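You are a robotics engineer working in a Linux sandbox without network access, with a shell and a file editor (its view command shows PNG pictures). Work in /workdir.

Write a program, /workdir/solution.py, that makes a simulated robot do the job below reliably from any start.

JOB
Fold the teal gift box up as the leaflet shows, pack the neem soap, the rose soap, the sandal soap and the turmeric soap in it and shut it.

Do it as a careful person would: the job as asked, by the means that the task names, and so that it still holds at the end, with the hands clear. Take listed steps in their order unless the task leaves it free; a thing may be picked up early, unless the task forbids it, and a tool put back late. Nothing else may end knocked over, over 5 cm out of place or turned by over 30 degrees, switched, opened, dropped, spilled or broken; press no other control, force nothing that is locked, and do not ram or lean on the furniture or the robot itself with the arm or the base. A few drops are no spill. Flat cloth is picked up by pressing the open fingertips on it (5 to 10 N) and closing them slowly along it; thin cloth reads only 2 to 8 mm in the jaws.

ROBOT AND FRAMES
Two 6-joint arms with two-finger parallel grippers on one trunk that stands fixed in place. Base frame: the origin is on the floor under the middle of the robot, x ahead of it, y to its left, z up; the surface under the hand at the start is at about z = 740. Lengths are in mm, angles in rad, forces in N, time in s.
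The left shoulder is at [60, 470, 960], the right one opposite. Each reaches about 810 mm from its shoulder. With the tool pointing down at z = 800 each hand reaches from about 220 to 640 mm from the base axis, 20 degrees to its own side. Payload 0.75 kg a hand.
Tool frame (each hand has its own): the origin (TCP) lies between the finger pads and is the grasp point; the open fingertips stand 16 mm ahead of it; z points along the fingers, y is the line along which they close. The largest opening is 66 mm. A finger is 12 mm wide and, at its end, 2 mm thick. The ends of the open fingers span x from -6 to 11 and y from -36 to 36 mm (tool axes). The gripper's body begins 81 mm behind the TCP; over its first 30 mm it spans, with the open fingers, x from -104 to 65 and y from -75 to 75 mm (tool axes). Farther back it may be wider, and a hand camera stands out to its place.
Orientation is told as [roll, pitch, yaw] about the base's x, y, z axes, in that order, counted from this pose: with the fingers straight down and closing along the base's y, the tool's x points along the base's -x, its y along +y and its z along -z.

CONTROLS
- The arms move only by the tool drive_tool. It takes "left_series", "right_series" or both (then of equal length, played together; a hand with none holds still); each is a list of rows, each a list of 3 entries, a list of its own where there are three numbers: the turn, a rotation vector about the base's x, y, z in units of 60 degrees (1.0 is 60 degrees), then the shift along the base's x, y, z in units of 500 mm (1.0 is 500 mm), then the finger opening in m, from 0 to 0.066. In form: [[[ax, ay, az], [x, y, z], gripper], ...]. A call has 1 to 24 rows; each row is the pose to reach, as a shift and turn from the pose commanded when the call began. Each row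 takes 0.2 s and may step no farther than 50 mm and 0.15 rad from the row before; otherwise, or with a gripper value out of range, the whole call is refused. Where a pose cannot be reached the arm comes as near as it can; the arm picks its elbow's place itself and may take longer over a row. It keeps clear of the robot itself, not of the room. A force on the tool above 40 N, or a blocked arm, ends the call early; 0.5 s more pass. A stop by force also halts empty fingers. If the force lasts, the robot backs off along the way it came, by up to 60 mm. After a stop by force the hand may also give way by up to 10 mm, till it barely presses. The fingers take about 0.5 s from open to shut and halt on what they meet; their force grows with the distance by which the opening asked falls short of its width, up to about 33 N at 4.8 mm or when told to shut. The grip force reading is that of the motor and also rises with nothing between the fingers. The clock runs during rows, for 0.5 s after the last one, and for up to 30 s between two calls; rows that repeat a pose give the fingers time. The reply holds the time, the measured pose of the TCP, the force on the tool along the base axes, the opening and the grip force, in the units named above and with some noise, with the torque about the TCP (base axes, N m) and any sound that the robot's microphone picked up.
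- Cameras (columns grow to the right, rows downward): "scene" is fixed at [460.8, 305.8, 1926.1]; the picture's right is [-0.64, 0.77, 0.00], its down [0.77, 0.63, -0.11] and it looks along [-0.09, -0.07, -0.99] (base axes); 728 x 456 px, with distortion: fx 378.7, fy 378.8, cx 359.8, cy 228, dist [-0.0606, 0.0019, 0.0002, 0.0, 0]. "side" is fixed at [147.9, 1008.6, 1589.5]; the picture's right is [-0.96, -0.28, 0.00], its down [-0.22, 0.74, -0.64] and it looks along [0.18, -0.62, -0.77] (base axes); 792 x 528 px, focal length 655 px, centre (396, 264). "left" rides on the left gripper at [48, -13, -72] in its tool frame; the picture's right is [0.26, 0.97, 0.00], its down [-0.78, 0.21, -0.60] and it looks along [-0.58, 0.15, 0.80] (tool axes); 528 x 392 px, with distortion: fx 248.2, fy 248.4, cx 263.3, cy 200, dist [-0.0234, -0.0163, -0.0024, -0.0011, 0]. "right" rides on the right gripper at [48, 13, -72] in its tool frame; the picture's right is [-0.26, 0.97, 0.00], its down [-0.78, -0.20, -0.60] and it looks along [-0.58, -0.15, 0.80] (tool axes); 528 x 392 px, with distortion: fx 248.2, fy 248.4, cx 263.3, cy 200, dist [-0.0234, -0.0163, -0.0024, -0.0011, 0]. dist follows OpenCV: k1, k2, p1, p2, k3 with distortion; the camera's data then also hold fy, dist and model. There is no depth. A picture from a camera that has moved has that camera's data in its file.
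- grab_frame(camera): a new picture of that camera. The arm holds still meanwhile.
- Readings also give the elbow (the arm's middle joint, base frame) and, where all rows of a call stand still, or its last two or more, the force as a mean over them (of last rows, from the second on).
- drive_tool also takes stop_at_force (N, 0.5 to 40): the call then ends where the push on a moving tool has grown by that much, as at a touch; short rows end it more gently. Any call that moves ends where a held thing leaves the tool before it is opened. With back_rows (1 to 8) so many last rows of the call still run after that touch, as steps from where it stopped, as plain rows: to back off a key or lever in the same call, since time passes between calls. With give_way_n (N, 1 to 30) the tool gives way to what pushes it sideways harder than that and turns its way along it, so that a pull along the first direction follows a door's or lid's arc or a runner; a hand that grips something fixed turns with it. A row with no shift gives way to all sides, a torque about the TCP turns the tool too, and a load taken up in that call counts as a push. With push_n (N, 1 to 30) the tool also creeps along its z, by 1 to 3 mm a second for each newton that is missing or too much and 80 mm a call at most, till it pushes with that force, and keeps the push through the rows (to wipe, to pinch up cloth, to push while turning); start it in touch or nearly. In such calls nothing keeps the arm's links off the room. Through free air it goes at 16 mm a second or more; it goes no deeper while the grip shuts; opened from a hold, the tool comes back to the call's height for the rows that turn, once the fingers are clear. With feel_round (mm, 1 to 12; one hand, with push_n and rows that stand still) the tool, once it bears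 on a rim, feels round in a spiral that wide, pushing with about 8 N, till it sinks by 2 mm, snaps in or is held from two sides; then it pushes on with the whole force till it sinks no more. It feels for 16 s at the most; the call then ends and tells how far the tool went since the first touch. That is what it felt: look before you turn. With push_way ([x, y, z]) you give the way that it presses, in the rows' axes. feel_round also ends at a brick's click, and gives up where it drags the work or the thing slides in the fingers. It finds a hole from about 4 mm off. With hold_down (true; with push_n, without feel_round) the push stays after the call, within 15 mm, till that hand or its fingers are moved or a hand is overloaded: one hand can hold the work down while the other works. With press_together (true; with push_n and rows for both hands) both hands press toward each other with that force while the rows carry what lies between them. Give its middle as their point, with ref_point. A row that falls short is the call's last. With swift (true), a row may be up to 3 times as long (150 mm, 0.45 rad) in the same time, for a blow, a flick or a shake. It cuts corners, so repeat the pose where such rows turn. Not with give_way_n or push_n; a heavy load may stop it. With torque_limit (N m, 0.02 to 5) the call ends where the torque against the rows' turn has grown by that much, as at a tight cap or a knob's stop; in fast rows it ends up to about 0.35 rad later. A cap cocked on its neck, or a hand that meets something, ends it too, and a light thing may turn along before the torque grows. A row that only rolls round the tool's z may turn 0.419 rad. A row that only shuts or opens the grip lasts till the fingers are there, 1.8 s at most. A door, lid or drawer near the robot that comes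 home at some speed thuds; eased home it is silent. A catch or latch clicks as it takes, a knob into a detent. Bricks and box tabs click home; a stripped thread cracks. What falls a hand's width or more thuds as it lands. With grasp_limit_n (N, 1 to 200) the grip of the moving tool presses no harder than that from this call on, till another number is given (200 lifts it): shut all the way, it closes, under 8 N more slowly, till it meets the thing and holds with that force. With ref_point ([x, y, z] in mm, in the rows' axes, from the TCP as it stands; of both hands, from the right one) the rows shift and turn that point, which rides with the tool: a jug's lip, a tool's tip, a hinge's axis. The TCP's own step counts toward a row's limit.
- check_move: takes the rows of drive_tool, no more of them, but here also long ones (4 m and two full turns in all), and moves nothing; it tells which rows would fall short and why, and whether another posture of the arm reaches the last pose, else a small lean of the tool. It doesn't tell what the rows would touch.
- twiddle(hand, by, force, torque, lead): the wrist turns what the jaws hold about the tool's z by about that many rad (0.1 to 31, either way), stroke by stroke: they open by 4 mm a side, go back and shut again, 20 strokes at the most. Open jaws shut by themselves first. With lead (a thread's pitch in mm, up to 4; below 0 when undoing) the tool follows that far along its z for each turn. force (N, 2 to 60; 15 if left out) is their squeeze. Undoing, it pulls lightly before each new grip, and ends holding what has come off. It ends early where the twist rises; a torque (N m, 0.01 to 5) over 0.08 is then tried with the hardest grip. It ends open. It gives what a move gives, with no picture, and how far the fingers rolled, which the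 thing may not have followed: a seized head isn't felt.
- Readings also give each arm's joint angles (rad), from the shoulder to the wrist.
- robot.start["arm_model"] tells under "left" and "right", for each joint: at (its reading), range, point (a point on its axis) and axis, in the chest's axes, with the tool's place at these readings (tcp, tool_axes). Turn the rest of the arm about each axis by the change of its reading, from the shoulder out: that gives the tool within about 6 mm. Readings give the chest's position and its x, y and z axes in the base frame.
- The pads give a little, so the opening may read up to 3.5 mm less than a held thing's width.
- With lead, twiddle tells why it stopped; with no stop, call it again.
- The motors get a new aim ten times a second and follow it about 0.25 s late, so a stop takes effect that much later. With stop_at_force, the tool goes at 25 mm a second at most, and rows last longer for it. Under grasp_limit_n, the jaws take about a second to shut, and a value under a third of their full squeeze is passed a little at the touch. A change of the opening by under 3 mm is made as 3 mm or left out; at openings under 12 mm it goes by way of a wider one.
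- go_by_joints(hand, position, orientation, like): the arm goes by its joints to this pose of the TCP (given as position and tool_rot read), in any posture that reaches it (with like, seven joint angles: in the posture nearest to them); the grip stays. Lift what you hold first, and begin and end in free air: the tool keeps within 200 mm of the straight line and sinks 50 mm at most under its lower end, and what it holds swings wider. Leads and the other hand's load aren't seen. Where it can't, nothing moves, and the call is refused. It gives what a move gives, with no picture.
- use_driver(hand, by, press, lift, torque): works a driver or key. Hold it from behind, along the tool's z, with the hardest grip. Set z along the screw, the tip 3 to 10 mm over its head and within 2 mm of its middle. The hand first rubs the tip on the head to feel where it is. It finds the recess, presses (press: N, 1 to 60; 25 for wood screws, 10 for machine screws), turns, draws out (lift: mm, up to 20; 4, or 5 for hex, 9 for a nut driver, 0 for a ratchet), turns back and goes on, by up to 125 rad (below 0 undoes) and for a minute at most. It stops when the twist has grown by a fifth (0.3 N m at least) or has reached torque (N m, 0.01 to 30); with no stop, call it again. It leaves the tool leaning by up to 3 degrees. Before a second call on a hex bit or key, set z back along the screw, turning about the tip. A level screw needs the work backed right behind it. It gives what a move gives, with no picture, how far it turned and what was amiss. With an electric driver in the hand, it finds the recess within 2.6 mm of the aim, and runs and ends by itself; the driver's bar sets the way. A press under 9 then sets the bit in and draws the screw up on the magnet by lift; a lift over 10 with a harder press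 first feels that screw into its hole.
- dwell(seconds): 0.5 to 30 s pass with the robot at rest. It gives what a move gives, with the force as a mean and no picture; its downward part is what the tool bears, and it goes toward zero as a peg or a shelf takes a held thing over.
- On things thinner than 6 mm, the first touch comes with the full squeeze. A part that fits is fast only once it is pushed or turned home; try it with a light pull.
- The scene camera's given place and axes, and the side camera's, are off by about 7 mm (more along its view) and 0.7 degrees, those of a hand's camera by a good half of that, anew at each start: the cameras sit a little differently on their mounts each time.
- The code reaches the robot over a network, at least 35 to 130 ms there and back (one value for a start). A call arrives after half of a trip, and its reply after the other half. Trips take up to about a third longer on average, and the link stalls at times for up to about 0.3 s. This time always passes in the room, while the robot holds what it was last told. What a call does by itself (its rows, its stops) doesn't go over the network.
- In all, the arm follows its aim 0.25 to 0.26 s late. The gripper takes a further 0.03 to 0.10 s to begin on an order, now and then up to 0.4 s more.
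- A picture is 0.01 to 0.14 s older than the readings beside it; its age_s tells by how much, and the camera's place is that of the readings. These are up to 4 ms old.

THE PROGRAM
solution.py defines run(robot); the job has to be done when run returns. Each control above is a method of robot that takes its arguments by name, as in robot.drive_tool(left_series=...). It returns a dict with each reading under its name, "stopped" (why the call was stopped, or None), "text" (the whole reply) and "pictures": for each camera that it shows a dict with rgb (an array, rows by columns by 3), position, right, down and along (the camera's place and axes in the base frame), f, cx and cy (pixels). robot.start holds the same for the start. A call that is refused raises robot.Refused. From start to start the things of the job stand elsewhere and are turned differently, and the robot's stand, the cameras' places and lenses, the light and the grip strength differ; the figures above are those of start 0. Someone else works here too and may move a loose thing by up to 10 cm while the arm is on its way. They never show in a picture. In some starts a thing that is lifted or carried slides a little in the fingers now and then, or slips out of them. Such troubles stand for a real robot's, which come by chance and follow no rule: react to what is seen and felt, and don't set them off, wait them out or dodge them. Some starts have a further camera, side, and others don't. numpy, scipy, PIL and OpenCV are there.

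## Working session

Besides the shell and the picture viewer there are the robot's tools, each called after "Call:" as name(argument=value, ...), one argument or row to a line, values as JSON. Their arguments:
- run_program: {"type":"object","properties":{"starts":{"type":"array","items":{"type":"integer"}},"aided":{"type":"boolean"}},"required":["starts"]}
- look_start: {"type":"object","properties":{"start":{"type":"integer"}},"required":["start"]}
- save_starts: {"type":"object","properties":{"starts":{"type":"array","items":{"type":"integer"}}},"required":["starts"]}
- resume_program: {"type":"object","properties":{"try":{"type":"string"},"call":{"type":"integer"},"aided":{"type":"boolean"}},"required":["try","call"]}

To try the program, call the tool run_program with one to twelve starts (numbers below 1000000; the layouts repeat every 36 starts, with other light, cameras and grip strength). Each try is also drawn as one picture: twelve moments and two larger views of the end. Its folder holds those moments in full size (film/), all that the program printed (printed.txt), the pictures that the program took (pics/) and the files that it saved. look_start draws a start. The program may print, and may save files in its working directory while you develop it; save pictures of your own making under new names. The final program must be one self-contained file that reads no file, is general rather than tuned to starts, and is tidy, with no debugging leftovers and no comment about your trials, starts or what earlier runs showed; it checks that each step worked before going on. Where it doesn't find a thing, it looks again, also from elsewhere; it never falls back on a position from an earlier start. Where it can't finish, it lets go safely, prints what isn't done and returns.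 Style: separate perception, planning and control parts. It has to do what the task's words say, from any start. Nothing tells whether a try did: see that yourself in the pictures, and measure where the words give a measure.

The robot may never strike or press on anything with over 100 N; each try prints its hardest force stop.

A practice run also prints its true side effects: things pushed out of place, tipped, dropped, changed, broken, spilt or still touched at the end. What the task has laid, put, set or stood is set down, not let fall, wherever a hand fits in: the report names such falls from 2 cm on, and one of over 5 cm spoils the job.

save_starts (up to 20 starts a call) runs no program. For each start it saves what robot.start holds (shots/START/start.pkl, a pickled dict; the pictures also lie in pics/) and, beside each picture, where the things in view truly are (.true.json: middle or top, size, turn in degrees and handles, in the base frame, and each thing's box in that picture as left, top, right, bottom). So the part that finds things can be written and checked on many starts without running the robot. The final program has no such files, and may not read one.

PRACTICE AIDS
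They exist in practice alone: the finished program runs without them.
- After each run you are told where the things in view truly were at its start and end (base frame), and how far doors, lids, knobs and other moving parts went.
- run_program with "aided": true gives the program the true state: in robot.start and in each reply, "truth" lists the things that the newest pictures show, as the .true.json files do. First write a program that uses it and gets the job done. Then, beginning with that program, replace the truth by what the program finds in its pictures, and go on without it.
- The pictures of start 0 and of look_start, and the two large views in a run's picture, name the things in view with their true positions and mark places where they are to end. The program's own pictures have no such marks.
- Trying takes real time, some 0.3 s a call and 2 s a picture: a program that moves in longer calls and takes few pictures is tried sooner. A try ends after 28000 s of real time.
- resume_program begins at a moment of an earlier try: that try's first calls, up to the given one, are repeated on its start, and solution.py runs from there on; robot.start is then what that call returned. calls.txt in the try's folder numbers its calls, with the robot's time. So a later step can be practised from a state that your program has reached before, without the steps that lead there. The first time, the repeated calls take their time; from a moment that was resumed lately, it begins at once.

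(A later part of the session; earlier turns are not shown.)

```bash
cd /workdir && cat src/f_job.py
```

```text
# ======================================================================================
# The job
# ======================================================================================

EARS = {'right': ('right front ear', 'left front ear'), 'left': ('right back ear', 'left back ear')}
# Poses of the box that suit the stages of the work.
FOR_BLANK, FOR_RIGHT_SIDE, FOR_FRONT, FOR_SOAPS = vec(345, 40, 0), vec(355, -25, 25), vec(345, -30, 95), vec(335, -10, 85)
FOR_RIGHT_WING, FOR_LEFT_WING, FOR_LID = vec(340, -10, 112), vec(345, -5, 72), vec(330, 30, 90)
ROLLED = {'front wall': 86, 'wall top': 72, 'inner wall': 105}
LOCKED = {'front wall': 90, 'wall top': 90, 'inner wall': 89}
SPRUNG = [{'front wall': 46, 'wall top': 60, 'inner wall': angle} for angle in (5, 25, 45)]
SHUT = {'back wall': 88, 'lid': 92, 'flap': 90, 'left wing': 90, 'right wing': 90}
RAISED = [{'back wall': 28, 'lid': 2, 'flap': 48}, {'back wall': 14, 'lid': 20, 'flap': 48}]
HALF_DOWN = {**SHUT, 'back wall': 90, 'lid': 61, 'flap': 50}
AJAR = [{**SHUT, 'lid': 69, 'flap': 58}, {'back wall': 50, 'lid': 50, 'flap': 58, 'left wing': 55}]


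class Bench:
    """What all steps of the job share: looking, keeping the arms out of each other's way, and moving things about."""

    def __init__(self, robot):
        self.link, self.eyes = Link(robot), Eyes(robot)
        self.arms, self.box = self.link.arms, self.eyes.box
        self.watching = {}   # the arms that are out of the way, and the point that each one looks at
        self.pictures = self.planner = self.tray = None

    # ---- The arms

    def take(self, side, alone=True):
        """The arm for a move; the other one gets out of its way."""
        if alone and OTHER[side] not in self.watching:
            self.park(OTHER[side])
        self.watching.pop(side, None)
        return self.arms[side]

    def park(self, *sides):
        target = self.box.middle()
        for side in sides:
            if side not in self.watching or np.linalg.norm(self.watching[side] - target) > 70:
                self.arms[side].get_to(watching_way(*PARKING[side], target), max(170, self.box.height() + 20))
                self.watching[side] = target

    def attempt(self, move, *arguments):
        """Makes a move; where that is broken off, the hands let go and draw back."""
        try:
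            move(*arguments)
            return True
        except Blocked:
            self.free_hands()
            return False

    def free_hands(self):
        """The hands let go; one that holds the box down stays till the other is out of the way."""
        for side in sorted(self.arms.keys() - self.watching.keys(), key=lambda side: self.arms[side].state.push.any()):
            arm = self.arms[side]
            if arm.state.push.any():
                with suppress(Blocked):
                    self.park(OTHER[side])
                with suppress(Blocked):
                    arm.rock_off()
            arm.draw_back(min(WIDEST, arm.width() + 14), 60)

    def placed(self, ways):
        return [way.placed(self.box.pose) for way in ways]

    def hover(self, arm, way, height):
        """Brings a hand over a way, and sees that the box is still where it was."""
        arm.travel(way.placed(self.box.pose), max(height, self.box.height() + 15))
        if not self.eyes.box_is_in_place(self.eyes.shoot('scene')):
            raise Blocked('the box has been moved')

    def grip(self, arm, way, force, gap=30):
        self.hover(arm, way.opened(gap).backed(APPROACH), 70)
        arm.reach(way.opened(gap).placed(self.box.pose))
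        arm.pinch(force)
        if not CARD / 2 < arm.width() < 2 * CARD:
            raise Blocked('the card is not between the fingers')

    def hold(self, option):
        arm = self.take(option.side, alone=False)
        self.hover(arm, option.ways[0], 80)
        arm.press_flat(option.ways[0].placed(self.box.pose))
        return arm

    # ---- Looking

    def look(self, *guesses):
        """Finds the box anew, with the hands that hold nothing out of the way; from other places where that fails."""
        free = [side for side, arm in self.arms.items() if not arm.state.push.any()]
        self.park(*free)
        self.pictures = self.eyes.shoot('scene', *free)
        for x, y, height in LOOKOUTS:
            if self.eyes.locate(self.pictures, guesses or [{}]):
                return
            self.free_hands()
            self.pictures = self.pictures_from({side: [watching_way(x, sign(side) * y, height, self.box.middle())]
                                                for side in self.arms})
        raise Unfinished('the box is not to be seen')

    def as_before(self, *names):
        return {name: self.box.angles[name] for name in names}

    def pictures_from(self, views):
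        """Pictures of each hand from its ways, and then of all cameras with the arms out of the way."""
        pictures = []
        for side, ways in views.items():
            for way in ways:
                self.take(side).get_to(way, way.p[2] - TABLE - TIP[2])
                self.link.wait(0.5)
                pictures += self.eyes.shoot(side)
        self.park(*self.arms)
        self.link.wait(0.5)
        return pictures + self.eyes.shoot(*CAMERAS)

    def calibrate(self, views):
        for attempt in range(3):
            self.pictures = self.pictures_from(views)
            if self.eyes.calibrate(self.pictures[-len(CAMERAS):], search=attempt or not views) and self.eyes.calibrate(self.pictures):
                for side, arm in self.arms.items():
                    arm.flaws = self.eyes.flaws(side)
                return
        raise Unfinished('the flat blank is not to be seen')

    def look_for_tray(self):
        for x, y, height in LOOKOUTS:
            self.tray, clearness = find_tray(self.eyes.views(self.pictures))
            if clearness > 0.2:
                return
            self.pictures = self.pictures_from({'right': [watching_way(x, -y, height, vec(500, -300))]})
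        raise Unfinished('the tray is not to be seen')

    # ---- Moving the box and the tray

    def ready(self, steps, usual, angles=(), also_clear_of=()):
        """An option for each of the steps; the box is moved first where that is needed."""
        trays = [self.tray, *also_clear_of]
        for ease, room in ((0.09, 4), (0.06, 0), (0.04, 0), (0.04, 0), (0.02, -5)):
            shape = {**self.box.angles, **dict(angles)}
            chosen = [self.planner.choose(options, self.box.pose, ease) for options in steps]
            if None not in chosen and self.planner.clearance(self.box.pose, shape, trays)[0] > room:
                return chosen
            by_side = max(self.box.angles['left side'], self.box.angles['right side']) > 55
            goal = self.planner.box_place(steps, shape, trays, usual if by_side else self.box.pose, turnable=by_side)
            if np.linalg.norm((goal - self.box.pose) * (1, 1, 3)) > 7:
                self.attempt(self.carry if by_side else self.slide, goal)
                self.look()
        raise Unfinished('the box cannot be brought within reach')

    def slide(self, goal):
        """Drags the flat blank under a pressing finger."""
        options = [Option(side, [holding_way(u, v, 0, flip, 7)], None)
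                   for side in SHOULDER for flip in FLIPS for u, v in ((40, 0), (40, 50), (40, -50))]
        option = max(options, key=lambda option: min(0.15, self.planner.comfort(option, [self.box.pose, goal]).min()))
        self.take(option.side)
        arm = self.hold(option)
        arm.follow([option.ways[0].placed(goal)], step=12)
        self.box.pose = goal
        arm.lift()

    def carry(self, goal):
        """Moves the box over the table by one of its sides."""
        option, path = self.planner.carrying(self.box, goal, [self.tray])
        arm = self.take(option.side)
        self.grip(arm, option.ways[0], 25)
        arm.follow([option.ways[0].placed(pose) for pose in path], step=15, spin=0.07)
        self.box.pose = path[-1]
        arm.let_go()

    def move_tray(self, goal, sideways_first=False):
        for _ in range(4):
            if np.linalg.norm((goal - self.tray)[:2]) < 18:
                return
            self.attempt(self.slide_tray, [vec(self.tray[0], *goal[1:])] * sideways_first + [goal])
            self.look()
            self.look_for_tray()
        raise Unfinished('the tray cannot be moved')

    def slide_tray(self, stops):
        """Drags the tray under a finger that presses on its floor, between the soaps."""
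        soaps = [find_soap(self.eyes.views(self.pictures), name, TRAY_FLOOR) for name in SOAP_HUES]
        offset = free_spot(self.tray, [pose for pose, clearness in soaps if clearness.max() > SOAP_SEEN])
        yaw = np.degrees(np.arctan2(*(self.tray[:2] - SHOULDER['right'][:2])[::-1]))
        ways = [tray_way(pose + offset, yaw) for a, b in zip([self.tray, *stops], stops) for pose in np.linspace(a, b, 6)]
        arm = self.take('right')
        arm.travel(ways[0], 70)
        arm.press_flat(ways[0])
        arm.follow(ways[1:], step=12)
        arm.lift()


class Job(Bench):
    """The steps of the job."""

    def __init__(self, robot):
        super().__init__(robot)
        self.home = None
        self.steps = [('clearing the work place', self.get_ready), ('folding the sides up', self.fold_sides),
                      ('folding the ears in', self.fold_ears), ('locking the front wall', self.fold_front),
                      ('folding the wings and the flap', self.fold_lid_edges), ('packing the soaps', self.pack_soaps),
                      ('shutting the lid', self.shut_lid), ('putting the tray back', self.tidy_up),
                      ('pressing the lid home', self.seat_lid)]

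    def do(self, step):
        """Does a step, and takes it up again where an arm is held up between its moves."""
        for again in range(3):
            if again and self.planner:
                self.attempt(self.look, self.as_before(*self.eyes.worked))
            if self.attempt(step):
                return
        raise Unfinished('an arm is blocked')

    # ---- Getting ready

    def get_ready(self):
        self.calibrate({})
        self.calibrate({'right': [watching_way(x, y, height, self.box.middle())
                                  for x, y, height in ((400, -220, 200), (480, -110, 150), (290, -60, 150))]})
        self.planner = Planner(Room(self.eyes.views(self.pictures)[-len(CAMERAS)]))
        self.look_for_tray()
        self.home = self.tray.copy() if self.home is None else self.home
        flat, usual = self.box.angles, vec(*FOR_BLANK[:2], self.box.pose[2])
        sides_up = {**flat, 'left side': 90, 'right side': 90}
        boxes = [(usual, flat), (FOR_RIGHT_SIDE, flat)] + [(pose, sides_up) for pose in np.linspace(FOR_RIGHT_SIDE, FOR_FRONT, 6)]
        self.move_tray(self.planner.tray_place(self.tray, boxes, 35, 690), sideways_first=True)
        goal = self.planner.box_place([lever_options('left side', 'left')], flat, [self.tray], usual, turnable=False)
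        for _ in range(3):
            if np.linalg.norm((goal - self.box.pose)[:2]) > 30:
                self.attempt(self.slide, vec(*goal[:2], self.box.pose[2]))
                self.look()
        self.calibrate({side: calibrating_ways(side) for side in self.arms})

    # ---- Panels that lie flat

    def angle(self, name):
        return self.box.angles[name] + (self.box.angles['wall top'] if name == 'inner wall' else 0)

    def fold(self, name, side, usual, least, beyond):
        """Creases a panel beyond upright, till it stands at the least angle by itself."""
        crease = 'wall top' if name == 'inner wall' else name
        for stroke in range(14):
            if self.angle(name) >= least:
                return
            lever = self.ready([lever_options(name, side)], usual, {name: 90})[0].choice
            arm, angle = self.take(side), self.angle(name)
            if angle < 11:
                self.attempt(self.prise, arm, lever, angle, (-2.4, -2.9, -2.0)[stroke % 3], lever.pull + stroke // 2 % 4)
            else:
                least -= 4 * (angle > 0.85 * least)   # a further stroke would gain little
                self.attempt(self.bend, arm, lever, angle, beyond)
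            ears = [ear for ear in CREASES if PANELS[ear].parent == name]
            self.look(self.as_before(crease, *ears))
        raise Unfinished(f'the {name} does not stay up')

    def land(self, arm, way):
        self.hover(arm, way, 65)
        arm.press_flat(way.placed(self.box.pose))

    def leave(self, arm, lever, behind, tilt):
        """Frees the panel while the heel still holds the card; rocks the heel off it, for it may have dug in; and rises."""
        arm.state = arm.state._replace(gap=arm.width())
        arm.follow(self.placed([lever.way(behind, tilt, WIDEST, press=9)]), jaw=8)
        arm.follow(self.placed([lever.way(behind, share * tilt, WIDEST, height)
                                for share, height in ((1, 0), (0.75, 0), (0.5, 0), (0.5, 3), (0.5, 25), (0.3, 60))]), step=20)

    def prise(self, arm, lever, angle, tilt, pull):
        """Pinches a flat panel lightly between heel and edge, the toe on the table, and tips it up."""
        behind, tilt = lever.close, tilt * (angle < 4)
        span = lever.depth + behind
        self.land(arm, lever.way(behind, 0, span + 4))
        arm.follow(self.placed([lever.way(behind, tilt, span + 4)] * 2 + [lever.way(behind, tilt, span).opened(span - 10)] * 4),
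                   grasp_limit_n=lever.squeeze)
        if arm.width() < span - 8.5:   # the toe has slipped over the edge
            return self.leave(arm, lever, behind, 0)
        arm.follow(self.placed(lever.prising(behind, tilt, arm.width(), pull)))
        self.link.wait(4)
        self.leave(arm, lever, behind, 47)

    def bend(self, arm, lever, angle, goal):
        behind = min(0.78 * lever.depth, WIDEST - 5 - lever.depth * cos(angle))
        self.land(arm, lever.way(behind, 0, WIDEST - 1))
        for ways, force in zip(lever.bending(behind, angle, goal), (7, 12, 16)):
            arm.follow(self.placed(ways), jaw=4, grasp_limit_n=force)
            if arm.width() > arm.state.gap + 4:   # the panel's edge has jammed on the toe
                break
        self.link.wait(9 if goal > 120 else 6)   # card takes its set slowly
        self.leave(arm, lever, behind, lever.TILT)

    def fold_sides(self):
        self.fold('left side', 'left', self.box.pose, 85, 153)
        self.fold('right side', 'right', FOR_RIGHT_SIDE, 85, 153)

    def fold_lid_edges(self):
        self.fold('right wing', 'left', FOR_RIGHT_WING, 90, 160)
        self.fold('left wing', 'left', FOR_LEFT_WING, 40, 88)
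        self.fold('flap', 'left', FOR_LEFT_WING, 40, 88)

    # ---- The ears

    def fold_ears(self):
        holds = {'right': holding_options('left', 185, 20, 9), 'left': holding_options('right', -145, -25, 9)}
        for _ in range(8):
            todo = {side: [name for name in names if self.box.angles[name] < 74] for side, names in EARS.items()}
            steps = {side: [holds[side]] + [ear_options(name, self.box.angles, side) for name in names]
                     for side, names in todo.items() if names}
            if not steps:
                return
            side = next(iter(steps))
            hold, *options = self.ready(sum(steps.values(), []), FOR_FRONT)
            if not self.attempt(self.turn_ears, hold, dict(zip(todo[side], options))):
                self.look(self.as_before(*todo[side]))
        raise Unfinished('the ears do not stay in')

    def turn_ears(self, hold, options):
        self.take(hold.side)
        holder = self.hold(hold)
        for name, option in options.items():
            arm, start = self.take(option.side, alone=False), self.box.angles[name]
            there, back = (ear_ways(name, self.box.angles, option.choice, np.linspace(a, b, int(abs(b - a) / 8) + 2), upright)
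                           for a, b, upright in ((start, 152, False), (152, 92, True)))
            self.grip(arm, there[0], 14, 38)
            arm.follow(self.placed(there[1:]), spin=0.145)
            self.link.wait(3)
            arm.follow(self.placed(back[1:]), spin=0.145)
            arm.let_go()
            self.look({name: 86, **self.as_before(PANELS[name].parent)})
        holder.lift()

    # ---- The front wall

    def front_is_locked(self):
        return self.box.angles['front wall'] > 77 and self.angle('inner wall') > 145

    def fold_front(self):
        self.fold('inner wall', 'right', FOR_FRONT, 52, 115)
        for again in range(6):
            is_lying = self.box.angles['front wall'] < 16
            hold, rolling, seating, *raising = self.ready(front_steps(self.box.angles)[:3 + is_lying], FOR_FRONT)
            if again or self.box.angles['front wall'] < 72:
                self.attempt(self.roll_front, hold, rolling.choice, raising)
                self.look(ROLLED, *SPRUNG, self.as_before(*LOCKED))
            for tries in range(3):
                if self.box.angles['front wall'] < 72:
                    break
                is_home = self.attempt(self.lock_front, rolling.choice, seating.ways[0]) or tries == 2
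                self.look(LOCKED, *SPRUNG)
                if is_home and self.front_is_locked() and self.link.clicks >= (1 if again else 2):
                    return
        raise Unfinished('the inner wall does not lock')

    def roll_front(self, hold, roller, raising):
        """Stands the front wall up and rolls the inner wall over it, till its tabs stand on the base."""
        self.take(hold.side)
        holder = self.hold(hold)
        for option in raising * 3:
            if self.box.angles['front wall'] < 16:
                self.raise_wall(self.take('right', alone=False), option.choice)
        arm, wall = self.take('right', alone=False), self.box.angles['front wall']
        self.hover(arm, roller.behind_wall(wall), 100)
        arm.reach(roller.behind_wall(wall).placed(self.box.pose))
        arm.follow(self.placed(roller.standing(wall)), step=10)
        arm.follow(self.placed(roller.tucking()), jaw=3, step=4, spin=0.06, grasp_limit_n=200)
        arm.follow(self.placed([roller.astride(24, 3, -10)._replace(push=-6 * UP)]), step=3)
        arm.relax()
        for pull in (4, 14):   # where the tabs scrape hard on the base, the arm helps the inner finger
            if arm.width() > 15:
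                arm.follow([arm.aim().shifted(turn(UP, self.box.pose[2]) @ X * -pull).opened(0)] * 3)
        arm.follow([arm.measured().opened(0)])
        arm.slide_down(10)
        arm.let_go(max(30, arm.width() + 14), 80)
        self.park('right')
        holder.rock_off()
        holder.lift()

    def raise_wall(self, arm, flip):
        up, back = wall_raising_ways(self.box.angles, flip)
        self.grip(arm, up[0], 20)
        arm.follow(self.placed(up[1:]))
        self.link.wait(2)
        arm.follow(self.placed(back))
        arm.let_go(32)
        self.look({'front wall': 21}, {'front wall': 10})

    def lock_front(self, roller, seating):
        """Squeezes both walls together, slides the fingers down them till the tabs click in, and presses them home."""
        arm, astride = self.take('right'), roller.way(-10, 12, 0, 26)
        self.hover(arm, astride, 75)
        arm.reach(astride.placed(self.box.pose))
        arm.pinch(200)
        arm.slide_down(15)
        arm.let_go(26, 70)
        arm.travel(seating.placed(self.box.pose), 70)
        arm.press(seating.placed(self.box.pose))
        arm.lift(40)

    # ---- The soaps

    def pack_soaps(self):
        places = [[Option('right', [soap_way(vec(u, v + off, CARD), 90, flip, 44)], flip) for flip in FLIPS]
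                  for u, v, off in SOAP_PLACES]
        self.look_for_tray()
        goal = self.planner.tray_place(self.tray, [(FOR_SOAPS, self.box.angles)], 25, 490)
        self.ready(places, FOR_SOAPS, also_clear_of=[goal])
        self.move_tray(goal)
        for _ in range(3):
            for name, options, spot in zip(SOAP_HUES, places, SOAP_PLACES):
                self.pack(name, options, spot)
            if all(is_packed(self.look_for_soap(name), self.box.pose) for name in SOAP_HUES):
                return
        raise Unfinished('the soaps do not stay in the box')

    def pack(self, name, options, spot):
        """Takes a soap to its place from wherever it lies; in the end, anywhere in the box will do."""
        for tries in range(6):
            soap = self.look_for_soap(name)
            if is_packed(soap, self.box.pose) and (tries > 2 or is_in_its_place(soap, self.box.pose, spot)):
                return
            self.attempt(self.carry_soap, name, soap, self.ready([options], FOR_SOAPS)[0].ways[0], spot[2])
            self.look()
        raise Unfinished(f'the {name} is not in the box')

    def look_for_soap(self, name):
        for x, y, height in LOOKOUTS:
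            pose, clearness = find_soap(self.eyes.views(self.pictures), name, TRAY_FLOOR)
            if clearness.max() > SOAP_SEEN:
                return pose
            self.pictures = self.pictures_from({'right': [watching_way(x, -y, height, target) for target in (self.tray, self.box.pose)]})
        raise Unfinished(f'the {name} is not to be seen')

    def carry_soap(self, name, soap, down, off):
        arm, along = self.take('right'), off * np.sign(down.R[1, 0])
        gap = 47 if is_packed(soap, self.box.pose) else 56
        arm.travel(picking_way(soap, along, gap), 110)
        closer, clearness = find_soap(self.eyes.views(self.eyes.shoot('scene', 'right')), name, TRAY_FLOOR)
        if clearness.max() < SOAP_SEEN or np.linalg.norm((closer - soap)[:2]) > 15:
            raise Blocked('the soap has been moved')
        arm.reach(picking_way(closer, along, gap).shifted(UP * 35), tries=1)
        arm.reach(picking_way(closer, along, gap))
        arm.pinch(14)
        down = down.placed(self.box.pose).opened(0)
        for move in (lambda: arm.travel(down, 74), lambda: arm.reach(down.shifted(UP * 25)), lambda: arm.follow([down], step=10)):
            if arm.width() < 15:
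                raise Blocked('the soap is not in the fingers')
            move()
        arm.follow([down.opened(45)] * 2 + [down.opened(45).backed(60)])

    # ---- The lid

    def lid_angle(self):
        """The lid's angle to the table: 180 when it is shut."""
        return self.box.angles['back wall'] + self.box.angles['lid']

    def wings_are_in(self):
        return self.lid_angle() > 140 and min(self.box.angles['left wing'], self.box.angles['right wing']) > 68

    def lid_is_down(self):
        return self.lid_angle() > 168 and self.wings_are_in() and self.box.angles['flap'] > 60

    def shut_lid(self):
        for _ in range(9):
            is_down, guesses = self.lid_is_down(), [SHUT, *AJAR]
            if is_down:
                self.attempt(self.press_lid)
            elif self.wings_are_in():
                self.attempt(self.tuck_flap)
            elif self.box.angles['back wall'] > 19:
                self.ready(lid_steps(self.box.angles)[:2], FOR_LID)
                self.attempt(self.close_lid)
            else:
                self.attempt(self.raise_lid, self.ready(lid_steps(self.box.angles), FOR_LID)[2].choice)
                guesses = RAISED
            self.look(*guesses, self.as_before(*guesses[0]))
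            if is_down and self.lid_is_down():
                return
        raise Unfinished('the lid does not stay shut')

    def bear_on(self, way, height, side='right'):
        arm = self.take(side)
        self.hover(arm, way, height)
        arm.press(way.placed(self.box.pose))
        return arm

    def raise_lid(self, flip):
        holder, arm = self.bear_on(soap_holding_way(), 80), self.take('left', alone=False)
        up, back = lid_raising_ways(self.box.angles, flip)
        self.grip(arm, up[0], 20)
        arm.follow(self.placed(up[1:]), step=20)
        self.link.wait(3)
        arm.follow(self.placed(back), step=20)
        arm.let_go(40)
        holder.lift()

    def close_lid(self):
        right, left = self.bear_on(front_holding_way(), 80), self.take('left', alone=False)
        taken, *parts = map(self.placed, lid_lowering_ways(self.box.angles['back wall'], self.box.angles['lid']))
        left.travel(taken[0], max(190, self.box.height() + 15))
        left.reach(taken[0])
        for part in parts:
            left.follow(part, step=12)
            taken += part
            if left.lag() > 11:
                left.follow(taken[::-1])
                raise Blocked('a wing has caught on a side')
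        left.follow(self.placed(wing_leaving_ways()), step=12)
        right.follow(self.placed(front_leaving_ways()))
        self.park('right')
        if not (self.eyes.locate(self.eyes.shoot(*CAMERAS), [HALF_DOWN]) and self.wings_are_in()):
            raise Blocked('the wings have not gone in')
        self.tuck_flap()

    def tuck_flap(self):
        """The right hand takes the springy lid over; the left one backs the box while the flap goes in."""
        right, left = self.take('right', alone=False), self.take('left', alone=False)
        tucking, pressing = flap_tucking_ways(self.lid_angle() - 90, self.box.angles['flap'])
        before, above, on_flap = self.placed(flap_reaching_ways(tucking[0]))
        right.travel(before, self.box.height() + 20)
        right.reach(above)
        right.follow([on_flap])
        self.box.pose[:2] = place(self.box.pose, -6 * X)[:2]   # the backing fingers push the box a little
        over, beyond, near, behind = self.placed(backing_ways())
        left.travel(over, 110)
        left.follow([beyond])
        left.reach(near)
        left.follow([behind], step=4)
        right.follow(self.placed(tucking), step=8)
        if right.measured().p[2] > right.aim().p[2] + 10:
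            raise Blocked('the flap has caught on the front wall')
        right.follow(self.placed(pressing), step=8)
        self.link.wait(5)
        right.lift(100)
        left.follow([left.aim().backed(100)])

    def press_lid(self):
        options = [Option(side, [lid_pressing_way(flip)], None) for side in SHOULDER for flip in FLIPS]
        option = self.planner.easiest(options, self.box.pose)
        arm = self.bear_on(option.ways[0], 100, option.side)
        self.link.wait(3)
        arm.lift()

    # ---- Tidying up

    def tidy_up(self):
        self.look_for_tray()
        for _ in range(3):
            poses = np.c_[place(self.box.pose, np.arange(0, 260, 10)[:, None] * X)[:, :2], np.full(26, self.box.pose[2])]
            clear = self.planner.clearance(poses, self.box.angles, np.linspace(self.tray, self.home, 5))
            if clear[0] > 8:
                break
            self.attempt(self.push_box, poses[np.argmax(np.minimum(clear, 20))])
            self.look()
        self.move_tray(self.home)

    def push_box(self, goal):
        options = [Option('right', [box_pushing_way(flip)], None) for flip in FLIPS]
        way = self.planner.easiest(options, [self.box.pose, goal]).ways[0]
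        arm = self.take('right')
        self.hover(arm, way.shifted(X * -15), 70)
        arm.reach(way.shifted(X * -15).placed(self.box.pose))
        arm.follow([way.placed(goal)], step=10)
        self.box.pose = goal
        arm.follow([arm.aim().backed(APPROACH)])

    def seat_lid(self):
        """Pushing the box can work the flap up a little, so the lid is pressed once more."""
        for _ in range(3):
            is_pressed = self.wings_are_in() and self.attempt(self.press_lid)
            self.look(SHUT, *AJAR, self.as_before(*SHUT))
            if is_pressed and self.lid_is_down():
                break
        if not self.lid_is_down():
            raise Unfinished('the lid is not down')
```

```bash
cd /workdir && cat src/d_plan.py
```

```text
# ======================================================================================
# Planning: the hands' ways in the frame of the box, and where box and tray should lie
# ======================================================================================

class Lever:
    """Folds a panel that lies on the table with one hand: one finger (the heel) presses the card
    behind the crease, and the hand tips over it while the other (the toe) pushes the panel."""
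    PRESS, TILT = 16.0, 45.0

    def __init__(self, name, along, flip):
        panel = PANELS[name]
        self.outward, self.flip = panel.outward, flip
        self.axis = np.cross(panel.outward, UP)
        setback = 6.5 if name == 'inner wall' else 0.0   # it bends at the far side of the wall's top
        self.hinge = panel.hinge * (1, 1, 0) + self.axis * along - panel.outward * setback
        self.depth = depth(name) + setback
        self.close, self.squeeze, self.pull = (9.0, 7, 1.5) if setback else (12.0, 9, 4.0)

    def way(self, behind, tilt, gap, height=None, press=PRESS):
        """The heel so far behind the crease: pressing, or at a height over the card."""
        R = turn(self.axis, tilt) @ axes(-UP, self.flip * self.outward)
        heel = self.hinge - self.outward * (behind + TIP_THICKNESS) + UP * (CARD + (-0.5 if height is None else height))
        return tips_at(heel, R, gap, -self.flip * (gap / 2 + TIP_THICKNESS), -UP * press * (height is None))

    def keys(self):
        return [self.way(self.close, tilt, gap) for tilt, gap in ((0, WIDEST), (25, 60), (47, 50))] + [self.way(38, self.TILT, 10)]

    def gap(self, behind, tilt, angle):
        """The opening at which the toe has the panel at an angle."""
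        e, ahead = behind + TIP_THICKNESS, angle - tilt
        on_edge = (e * cos(tilt) + self.depth * cos(ahead) + CARD / 2 * sin(ahead) - TIP_THICKNESS
                   - 0.098 * (self.depth * sin(ahead) - e * sin(tilt)))
        if ahead <= 70:
            return on_edge
        return max(on_edge, (e * sin(angle) + CARD / 2 * (1 - cos(angle))) / sin(ahead) - TIP_THICKNESS)

    def carried_to(self, behind, tilt, start, share=1.0):
        """The panel's angle where its edge stays on one spot of the toe."""
        height = self.depth * sin(start) + share * (behind + TIP_THICKNESS) * sin(tilt)
        return tilt + np.degrees(np.arcsin(min(height / self.depth, sin(75))))

    def prising(self, behind, first_tilt, width, pull):
        """Lifts the edge of a flat panel, which is squeezed between the fingers at this width.
        The arm pulls towards the heel, so that the squeeze goes to the toe rather than into the table."""
        actual = width - self.depth + 1
        ways = [self.way(behind, tilt, width + self.gap(actual, tilt, self.carried_to(actual, tilt, 0)) - self.gap(actual, 0, 0))
                for tilt in np.r_[first_tilt + vec(0.7, 1.7, 3), np.linspace(5, 47, 15)]]
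        return [way._replace(gap=width - 7, push=way.push - pull * self.outward) for way in ways]

    def bending(self, behind, start, goal):
        """Takes a panel whose edge is off the table as far towards the goal as one stroke can.
        The hand tips; then, where the toe has got behind the panel, the jaws shut, in two parts."""
        goal = min(goal, 88 + self.TILT + np.degrees(np.arcsin(behind * cos(self.TILT) / self.depth)))
        parts = [[(tilt, min(self.carried_to(behind, tilt, start - 2, 0.85), goal))
                  for tilt in np.linspace(0, self.TILT, 10)]]
        reached = parts[0][-1][1]
        if self.TILT + 40 < reached < goal:
            shutting = [(self.TILT, angle) for angle in np.linspace(reached, goal, 9)[1:]]
            parts += [shutting[:2], shutting[2:]]
        return [[self.way(behind, tilt, self.gap(behind, tilt, angle), press=press) for tilt, angle in part]
                for part, press in zip(parts, (self.PRESS, 13, 10))]


def grip_on(name, angles, u, v, approach, flip, gap=0.0):
    """The way that pinches a panel at (u, v), the fingers pointing along approach, as in the flat blank."""
    R, t = panel_frames(angles)[name]
    return tips_at(R @ vec(u, v, CARD / 2) + t, R @ axes(approach, flip * UP), gap)


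APPROACH = 40.0


def with_approach(ways):
    return [ways[0].backed(APPROACH), *ways]


def sign(name):
    return 1 if name.startswith('left') else -1


def stood_up(angle):
    """The angle that a leaning side takes between fingers that are kept as upright as its lean allows."""
    return min(88, angle + 12)


def ear_ways(name, angles, flip, stops, upright=False):
    """Turns an ear, and on the way stands its side upright."""
    s, panel = sign(name), PANELS[name]
    u = panel.hinge[0] + panel.outward[0] * 37
    sides = np.linspace(88 if upright else stood_up(angles[panel.parent]), 88, len(stops))
    return [grip_on(name, {**angles, name: stop, panel.parent: side}, u, s * 126, -s * Y, flip) for stop, side in zip(stops, sides)]


def holding_way(u, v, lean, flip, force):
    """Shut fingers press the card down, the hand leaning so far towards the lid."""
    return tips_at(vec(u, v, CARD - 0.5), axes(vec(-sin(lean), 0, -cos(lean)), flip * X), 0, push=-force * UP, lowest=True)


def wall_raising_ways(angles, flip):
    """Lifts the front wall by the inner wall, which stands on it, and eases it half way back."""
    start, top = angles['front wall'], 52.0

    def way(wall, hand):
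        bent = {**angles, 'front wall': wall, 'inner wall': angles['inner wall'] + hand - (wall - start)}
        return grip_on('inner wall', bent, -144.7, 0, X, flip)

    hand = min(0.6 * (top - start), 115 - start - angles['wall top'] - angles['inner wall'])
    return ([way(start + (top - start) * t, hand * t) for t in np.linspace(0, 1, 9)],
            [way(wall, hand) for wall in np.linspace(top, 0.58 * top, 5)[1:]])


class Roller:
    """Open jaws astride the front wall: the outer finger stands it up, the inner one tucks the inner wall in."""
    TILT = 38.0

    def __init__(self, flip):
        self.flip = flip

    def way(self, inward, height, tilt, gap):
        """The outer fingertip so far inward of the front wall's crease, and so high."""
        R = axes(vec(sin(tilt), 0, -cos(tilt)), -self.flip * X)
        return tips_at(PANELS['front wall'].hinge + vec(inward, 0, height), R, gap, self.flip * gap / 2)

    def behind_wall(self, wall):
        return self.way(-49 * cos(wall) - max(7, 52 * cos(wall + 55)) - 10, max(4, 40 * sin(wall) - 10), 12, WIDEST)

    def standing(self, wall):
        arc = [self.way(-40 * cos(a) - 1.4, 40 * sin(a) - 1.4 * cos(a), 25, WIDEST) for a in np.linspace(wall + 8, 90, 8)]
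        return ([self.way(6 - 56 * cos(wall), max(4, 40 * sin(wall) - 10), 12, WIDEST)] + arc
                + [self.way(1, 40, 25, WIDEST), self.way(1, 40, self.TILT, WIDEST)])

    def astride(self, inward, height, tilt):
        """The inner fingertip at a place, and the outer finger on the upright front wall."""
        gap = (inward + 1) / cos(tilt) if tilt > 0 else (inward + 1) * cos(tilt) - (48.7 - height) * sin(tilt)
        return self.way(inward - gap * cos(tilt), height - gap * sin(tilt), tilt, gap)

    def tucking(self):
        """The inner fingertip goes round the inner wall's crease."""
        ways = []
        for angle in (-35, -15, 0, 15, 30, 45, 58, 68):
            inward, height = 7.5 + 39 * cos(angle), 48.5 - 39 * sin(angle)
            ways.append(self.astride(inward, height, max(-10, np.degrees(np.arctan2(height - 40, inward)))))
        return ways

    def keys(self):
        return [self.behind_wall(18), self.way(1, 40, self.TILT, WIDEST), self.way(1, 14, 0, 8)]


def seating_way(flip):
    """The fingertips on top of the front wall."""
    return tips_at(vec(-60, 0, 52.5), axes(-UP, flip * Y), 20, push=-22 * UP)


# Where the soaps go (u, v), and how far off their middle they are held so that the fingers miss the ears.
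SOAP_PLACES = [(-16, 41, 0), (-16, -41, 0), (34, 41, -15), (34, -41, 15)]
SOAP_GRIP_DEPTH = 12.0


def soap_way(point, yaw, flip, gap):
    """Fingers down across a soap whose underside's middle is at the point, its length along yaw."""
    return tips_at(point + UP * (SOAP[2] - SOAP_GRIP_DEPTH), axes(-UP, flip * turn(UP, yaw) @ Y), gap)


def picking_way(soap, along, gap):
    """The right hand's grip on a soap, so far off its middle along the tool's x."""
    ways = [soap_way(vec(*soap[:2], TABLE + TRAY_FLOOR), soap[2], flip, gap) for flip in FLIPS]
    way = min(ways, key=lambda way: abs(inverse('right', way.p, way.R)[5]))
    return way.shifted(way.R[:, 0] * along)


def is_packed(soap, box_pose):
    """Whether a soap lies in the box and leaves room for the wings and the flap."""
    return outside(place(soap, rectangle(*SOAP[:2])), np.r_[place(box_pose, 6 * X)[:2], box_pose[2]], vec(118, 186)).max() < 0


def is_in_its_place(soap, box_pose, spot):
    """Whether a soap leaves room for the others."""
    middle = place(box_pose, vec(*spot[:2], 0))
    return outside(place(soap, rectangle(*SOAP[:2])), np.r_[middle[:2], box_pose[2]], vec(64, 96)).max() < 0


def lid_raising_ways(angles, flip):
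    """Lifts lid and back wall by the flap, keeping them taut so that only the back wall's crease gives, and eases them back."""
    flap = angles['flap']
    start, top, rest = vec(angles['back wall'], angles['lid'], flap), vec(68, 6, flap - 16), vec(36, 1, flap - 4)
    ways = [grip_on('flap', {**angles, 'back wall': wall, 'lid': lid, 'flap': flap}, 254, 0, -X, flip)
            for wall, lid, flap in np.r_[np.linspace(start, top, 11), np.linspace(top, rest, 5)[1:]]]
    stretch = np.interp(range(15), (0, 3, 10, 14), (0, 4, 4, 0))
    ways = [way.shifted(unit(way.p - PANELS['back wall'].hinge) * by) for way, by in zip(ways, stretch)]
    return ways[:11], ways[11:]


def base_holding_way():
    """Shut fingers hold the empty box down by its base, leaning away from the lid."""
    return tips_at(vec(8, 0, CARD - 0.5), axes(vec(sin(25), 0, -cos(25)), -Y), 0, push=-12 * UP, lowest=True)


def front_holding_way():
    """Shut fingers press on top of the front wall, leaning away from the lid."""
    return tips_at(vec(-63, 0, 51), axes(unit(X - UP), -Y), 0, push=-10 * UP, lowest=True)


def outer_face(name, wall, lid, angle, u, v):
    """A point on the outside of the lid, a wing or the flap, and the normal there."""
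    R, t = panel_frames({**dict.fromkeys(CREASES, 0.0), name: angle, 'back wall': wall, 'lid': lid})[name]
    return R @ vec(u, v, 0) + t, -R[:, 2]


def corner_lead(R, normal):
    """How far a fingertip's corner stands out towards a face, in the normal's direction."""
    return normal * TIP_WIDTH / 2 * abs(R[:, 0] @ normal)


def lid_pushing_way(wall, lid, wing=0.0, inward=40.0):
    """One finger pushes the lid (its side on the edge, later its tip on the face), the other tucks the left wing in."""
    inner, normal = outer_face('lid', wall, lid, 0, 196, 60)
    outer, wing_normal = outer_face('left wing', wall, lid, wing, 196, 125)
    across, back = unit(outer - inner), vec(-sin(15), 0, -cos(15))
    R = axes(back - across * (back @ across), -across)
    inner, outer = inner + corner_lead(R, normal), outer + corner_lead(R, wing_normal)
    under_edge = X * 41.5 * sin(max(0, 96 - wall - lid))
    return tips_at((inner + outer) / 2 + under_edge - Y * inward, R, (outer - inner) @ across)


FLAP_PUSH = -60.0   # where along the flap it is pushed


def flap_pushing_way(lid, flap, far, force):
    """The jaws astride the flap's crease: one finger on the lid, the other so far out on the flap."""
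    crease = PANELS['flap'].hinge[0]
    on_lid = outer_face('lid', 90, lid, 0, crease - max(far, 22), FLAP_PUSH)[0]
    on_flap = outer_face('flap', 90, lid, flap, crease + far, FLAP_PUSH)[0]
    on_lid[2] = max(on_lid[2], on_flap[2] + 0.09 * (on_lid - on_flap)[0])   # leaning the other way would overstretch the arm
    across = unit(on_lid - on_flap)
    return tips_at((on_lid + on_flap) / 2, axes(np.cross(Y, across), across), np.linalg.norm(on_lid - on_flap), push=force * X)


def lid_lowering_ways(wall, lid):
    """In parts: comes behind the lid, brings it just beyond upright, pushes the left wing in while that is
    still above the side, and takes the wings down. The lid's own crease gives a little as the back wall rises."""
    beyond = max(110 - lid / 8, wall + lid + 2)
    bent = lid + min(20, 0.35 * (beyond - wall - lid))
    keys = [(wall, lid, 0, np.interp(wall + lid, (66, 96), (55, 0))), (beyond - bent, bent, 0, 0), (beyond - bent, bent, 106, 0),
            (90, np.clip(lid + 12, 41, 61), 106, 0), (90, 61, 106, 0)]
    ways = [lid_pushing_way(*stop) for stop in through(keys, 7)]
    return [[ways[0].shifted(X * 38)], ways[:8], ways[8:15], ways[15:22], ways[22:]]


def wing_leaving_ways():
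    return [lid_pushing_way(90, 61, wing, 0) for wing in np.linspace(90, 0, 7)]


def backing_ways():
    """From the lid to behind the back wall, where open fingers keep it upright and the box from sliding."""
    R = axes(vec(-sin(48), 0, -cos(48)), -Y)
    behind = tips_at(PANELS['back wall'].hinge + vec(CARD / 2, FLAP_PUSH, 35) + corner_lead(R, X), R, 50)
    return [lid_pushing_way(90, 61, 0, 0).shifted(vec(80, 0, 20)), behind.shifted(vec(45, 0, 40)), behind.shifted(X * 16), behind]


def front_leaving_ways():
    """From the top of the front wall out from under the flap."""
    clear = front_holding_way().shifted(UP * 3)
    return [clear, clear.backed(80)]


def flap_reaching_ways(on_flap):
    """To the flap's crease from the front."""
    return [on_flap.shifted(vec(-50, 0, 35)), on_flap.shifted(UP * 20), on_flap]


def flap_tucking_ways(lid, flap):
    """Bends the flap well in and takes it down behind the inner wall; then leaves it there and presses the lid home."""
    lid, flap = np.clip(lid, 63, 72), np.clip(flap + 5, 20, 50)
    keys = [(lid, flap, 30, 0), (0.6 * lid + 21, 118, 30, 3.5), (73, 118, 29, 3.5), (80, 100, 17, 2),
            (81, 40, 22, 0), (92, 10, 22, 0)]
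    ways = [flap_pushing_way(*stop) for stop in through(keys, 5)]
    return ways[:16], ways[16:]


def lid_pressing_way(flip):
    """One finger on top of the front wall and the other on the lid, which it presses flush with that."""
    return tips_at(vec(-49, 0, 52), axes(-UP, flip * X), 26, push=-8 * UP)


def box_pushing_way(flip):
    """Open fingers against the front wall."""
    R = axes(vec(sin(35), 0, -cos(35)), flip * Y)
    return tips_at(vec(-68, 0, 28) - corner_lead(R, X), R, WIDEST)


def viewing_way(x, y, height, heading, lean):
    """The open hand at a place over the table, its camera looking along the heading."""
    ahead = turn(UP, heading) @ X
    return Way(vec(x, y, TABLE + height), axes(ahead * sin(lean) - UP * cos(lean), np.cross(UP, ahead)), WIDEST)


def watching_way(x, y, height, target):
    """The open hand at a place, its camera seeing the target through the gap between the fingers."""
    dx, dy = target[:2] - (x, y)
    slant = np.degrees(np.arctan2(np.hypot(dx, dy) + 48, height + 72))
    return viewing_way(x, y, height, np.degrees(np.arctan2(dy, dx)), np.clip(slant - 58, -22, 20))


def calibrating_ways(side):
    """Views of the blank in the middle of the table, from postures that tell the joints' errors apart."""
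    s = sign(side)
    return [viewing_way(x, s * y, 150, s * heading, lean) for x, y, heading, lean in (
        (420, 160, -135, 25), (240, 160, -135, -25), (280, 80, -30, 25), (280, -40, 30, -25),
        (460, 60, 30, 25), (480, 120, 120, -25))]


# Where the hands wait (x, y, height). The right arm stays low and stretched, for a drying rack hangs over it.
PARKING = {'left': (270, 400, 340), 'right': (470, -360, 260)}
LOOKOUTS = ((440, 220, 240), (330, 130, 220), (460, 100, 220))   # for the left hand; mirrored for the right


Option = namedtuple('Option', 'side ways choice farthest', defaults=[900.0])   # one manner of doing a step
FLIPS = (1, -1)   # the two ways round of a pair of fingers


def lever_options(name, side):
    reach = {'side': 35, 'wall': 15, 'wing': 12, 'flap': 40}[name[-4:]]
    levers = [Lever(name, along, flip) for along in (-reach, 0, reach) for flip in FLIPS]
    return [Option(side, lever.keys(), lever, 500) for lever in levers]


def ear_options(name, angles, side):
    stops = np.linspace(angles[name], 152, 6)
    return [Option(side, with_approach(ear_ways(name, angles, flip, stops)), flip) for flip in FLIPS]


def holding_options(side, u, lean, force):
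    places = (0,) if 0 < u < 60 else (-30, 0, 30)
    return [Option(side, [holding_way(u, v, lean, flip, force), holding_way(u, v, min(lean, 25), flip, 0).shifted(UP * 70)], None)
            for flip in FLIPS for v in places]


def front_steps(angles):
    """The options for holding the box down, rolling the front wall, pressing it home and, before all that, raising it."""
    return [holding_options('left', 48, 45, 16),
            [Option('right', Roller(flip).keys(), Roller(flip)) for flip in FLIPS],
            [Option('right', [seating_way(flip)], None) for flip in FLIPS],
            [Option('right', with_approach(wall_raising_ways(angles, flip)[0][::4]), flip) for flip in FLIPS]]


def back_steps(angles):
    """The options for holding the box down, pushing the back wall upright and, before that, raising it off the table."""
    return [[Option('right', [base_holding_way(), base_holding_way().shifted(UP * 70)], None)],
            [Option('left', sum(lid_lowering_ways(30, 1)[:2], [])[::2], None)],
            [Option('left', with_approach(lid_raising_ways(angles, flip)[0][::5]), flip) for flip in FLIPS]]


def soap_steps():
    return [[Option('right', [soap_way(vec(u, v + off, CARD), 90, flip, 44)], flip) for flip in FLIPS]
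            for u, v, off in SOAP_PLACES]


def lid_steps():
    """The options for the right hand and the left one in shutting the lid."""
    tucking = sum(flap_tucking_ways(61, 35), [])[::5]
    return [[Option('right', [*front_leaving_ways(), *flap_reaching_ways(tucking[0]), *tucking], None)],
            [Option('left', sum(lid_lowering_ways(46, 2), [])[::3] + wing_leaving_ways()[::3] + backing_ways(), None)]]


def room_from_lid(way, angles):
    """How far a hand that comes down to a way stays from the edges of the lid, its wings and the flap."""
    edges = (footprint(angles, ('lid', 'flap', 'left wing', 'right wing')) - way.p) @ way.R
    blocks = HAND_BLOCKS + [block((-27, 27), (-40, 40), (-72, 16))]
    return min(np.maximum(corners.min(0) - (0, 0, 999) - edges, edges - corners.max(0)).max(1).min() for corners in blocks)


class Planner:
    """Judges steps by the joint travel and the room that they leave to spare, and finds places for them."""
    AMPLE = 0.18

    def __init__(self, room):
        self.room = room

    def comfort(self, option, poses):
        poses = np.atleast_2d(poses)
        worst, roll = np.full(len(poses), 1.0), None
        for way in option.ways:
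            p, R = place(poses, way.p), turn(UP, poses[:, 2]) @ way.R
            q = inverse(option.side, p, R)
            hand = p[:, None] + hand_points(max(way.gap, 30)) @ np.swapaxes(R, 1, 2)
            off_platform = np.maximum(hand[..., 0] - PLATFORM_FRONT, hand[..., 2] - PLATFORM_TOP)
            spare = [np.minimum(off_platform, self.room.off_stand(hand)).min(1) + 3,
                     option.farthest - np.linalg.norm((p - SHOULDER[option.side])[:, :2], axis=1)]
            if way.push.any():
                spare.append(self.room.on_table(p) - way.gap / 2)
            bent = np.nan_to_num(np.minimum(q[:, 2] - UPPER_ARM_BEND, q[:, 4]) - 0.22)   # elbow and wrist are not to be straight
            worst = np.minimum.reduce([worst, joint_margin(q), bent, np.min(spare, 0) / 120])
            if roll is not None:   # the wrist cannot pass the end of its roll
                worst[np.abs(q[:, 5] - roll) > np.pi] = -1
            roll = q[:, 5]
        return worst

    def easiest(self, options, poses):
        return max(options, key=lambda option: self.comfort(option, poses).min())

    def choose(self, options, pose, enough):
        """The easiest of the options with the box where it is, or None."""
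        option = self.easiest(options, pose)
        return option if self.comfort(option, pose)[0] >= enough else None

    def clearance(self, poses, angles, trays):
        """Of the box at these poses, from trays, leaflet, the robot's platform and the table's edges."""
        poses, edges = np.atleast_2d(poses), footprint(angles)
        points = place(poses, edges)
        high = points[:, edges[:, 2] > PLATFORM_UNDERSIDE - TABLE - 8, 0]
        spare = [self.room.off_stand(points).min(1) - 10, self.room.on_table(poses) - 50,
                 high.min(1, initial=999) - PLATFORM_FRONT]
        return np.min(spare + [outside(points, tray, TRAY).min(1) for tray in trays], 0)

    def box_place(self, steps, angles, trays, usual, turnable=True):
        """A pose near the usual one at which each step has an easy option, and nothing is in the way."""
        yaws = usual[2] + (np.arange(-40, 41, 5) if turnable else np.zeros(1))
        poses = block(np.arange(270, 461, 10), np.arange(-110, 331, 10), yaws)
        clear = self.clearance(poses, angles, trays)
        keep = clear >= min(12, clear.max())
        poses, clear = poses[keep], clear[keep]
        ease = np.min([np.max([self.comfort(option, poses) for option in options], 0) for options in steps], 0)
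        away = np.linalg.norm((poses - usual) * (1, 1, 3), axis=1)
        return poses[np.argmax(1500 * np.minimum(ease, self.AMPLE) + 3 * np.minimum(clear, 25) - away)]

    def carrying(self, box, goal, trays):
        """A grip on a standing wall, and the poses through which it takes the box towards the goal."""
        angles, grips = box.angles, []
        for flip in (1, -1):
            for wall in ('left side', 'right side'):
                if angles[wall] > 55:
                    held = {**angles, wall: stood_up(angles[wall])}
                    grips += [grip_on(wall, held, u, sign(wall) * 127.5, -sign(wall) * Y, flip) for u in (-32, 0, 32)]
        room = np.minimum([room_from_lid(grip, angles) for grip in grips], 20)
        grips = [grip for grip, spare in zip(grips, room) if spare > room.max() - 5]
        t = np.linspace(0, 1, 13)
        early, late = np.minimum(2 * t, 1), np.maximum(2 * t - 1, 0)
        paths = [box.pose + (goal - box.pose) * np.c_[shift, shift, spin]
                 for shift, spin in ((t, t), (early, t), (t, late), (t, early), (late, t))]
        path = max(paths, key=lambda poses: min(8, self.clearance(poses[1:], angles, trays).min()))
        options = [Option(side, [grip, grip.backed(APPROACH)], None) for side in SHOULDER for grip in grips]
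        ease = np.array([np.minimum.accumulate(self.comfort(option, path)) for option in options])
        for option, row in zip(options, ease):   # the wrist cannot pass the end of its roll on the way
            ways = [option.ways[0].placed(pose) for pose in path]
            roll = inverse(option.side, np.array([w.p for w in ways]), np.array([w.R for w in ways]))[:, 5]
            row[1:][np.cumsum(np.abs(np.diff(roll)) > 2) > 0] = -1
        count = int((ease.max(0) >= np.clip(ease[:, 1].max(), 0.015, 0.05)).sum())
        if count < 2:
            raise Blocked('no hand can move the box')
        return options[int(np.argmax(ease[:, count - 1]))], path[:count]

    def tray_place(self, tray, boxes, room, farthest):
        """A place near the tray's, within the right arm's reach, that leaves room for boxes (pose, angles)."""
        poses = block(np.arange(310, 721, 10), np.arange(-480, 0, 10), [tray[2]])
        poses = poses[(self.room.on_table(poses) >= 70) & (np.linalg.norm(poses[:, :2] - SHOULDER['right'][:2], axis=1) < farthest)]
        clear = outside(np.concatenate([place(pose, footprint(angles)) for pose, angles in boxes]), poses, TRAY).min(1)
        return poses[np.argmax(20 * np.minimum(clear, room) - np.linalg.norm(poses - tray, axis=1))]


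def free_spot(tray, soaps):
    """The offset from the tray's middle, as small as may be, at which a finger has room between the soaps."""
    offsets = block(np.arange(-60, 61, 3), np.arange(-60, 61, 3), [0])
    room = np.min([outside(offsets + tray, soap, SOAP) for soap in soaps] + [np.full(len(offsets), 25)], 0)
    return offsets[np.argmax(np.minimum(room, 14) * 8 + room - 0.3 * np.linalg.norm(offsets, axis=1))]


def tray_way(pose, yaw_of_hand):
    """Shut fingers press on the middle of the tray, leaning outwards as far as the reach demands."""
    outward = (vec(*pose[:2], 0) - SHOULDER['right']) * (1, 1, 0)
    lean = np.interp(np.linalg.norm(outward), (540, 690), (0, 36))
    R = axes(unit(outward) * sin(lean) - UP * cos(lean), turn(UP, yaw_of_hand) @ Y)
    return tips_at(vec(*pose[:2], TABLE + TRAY_FLOOR - 0.5), R, 0, push=-8 * UP, lowest=True)
```

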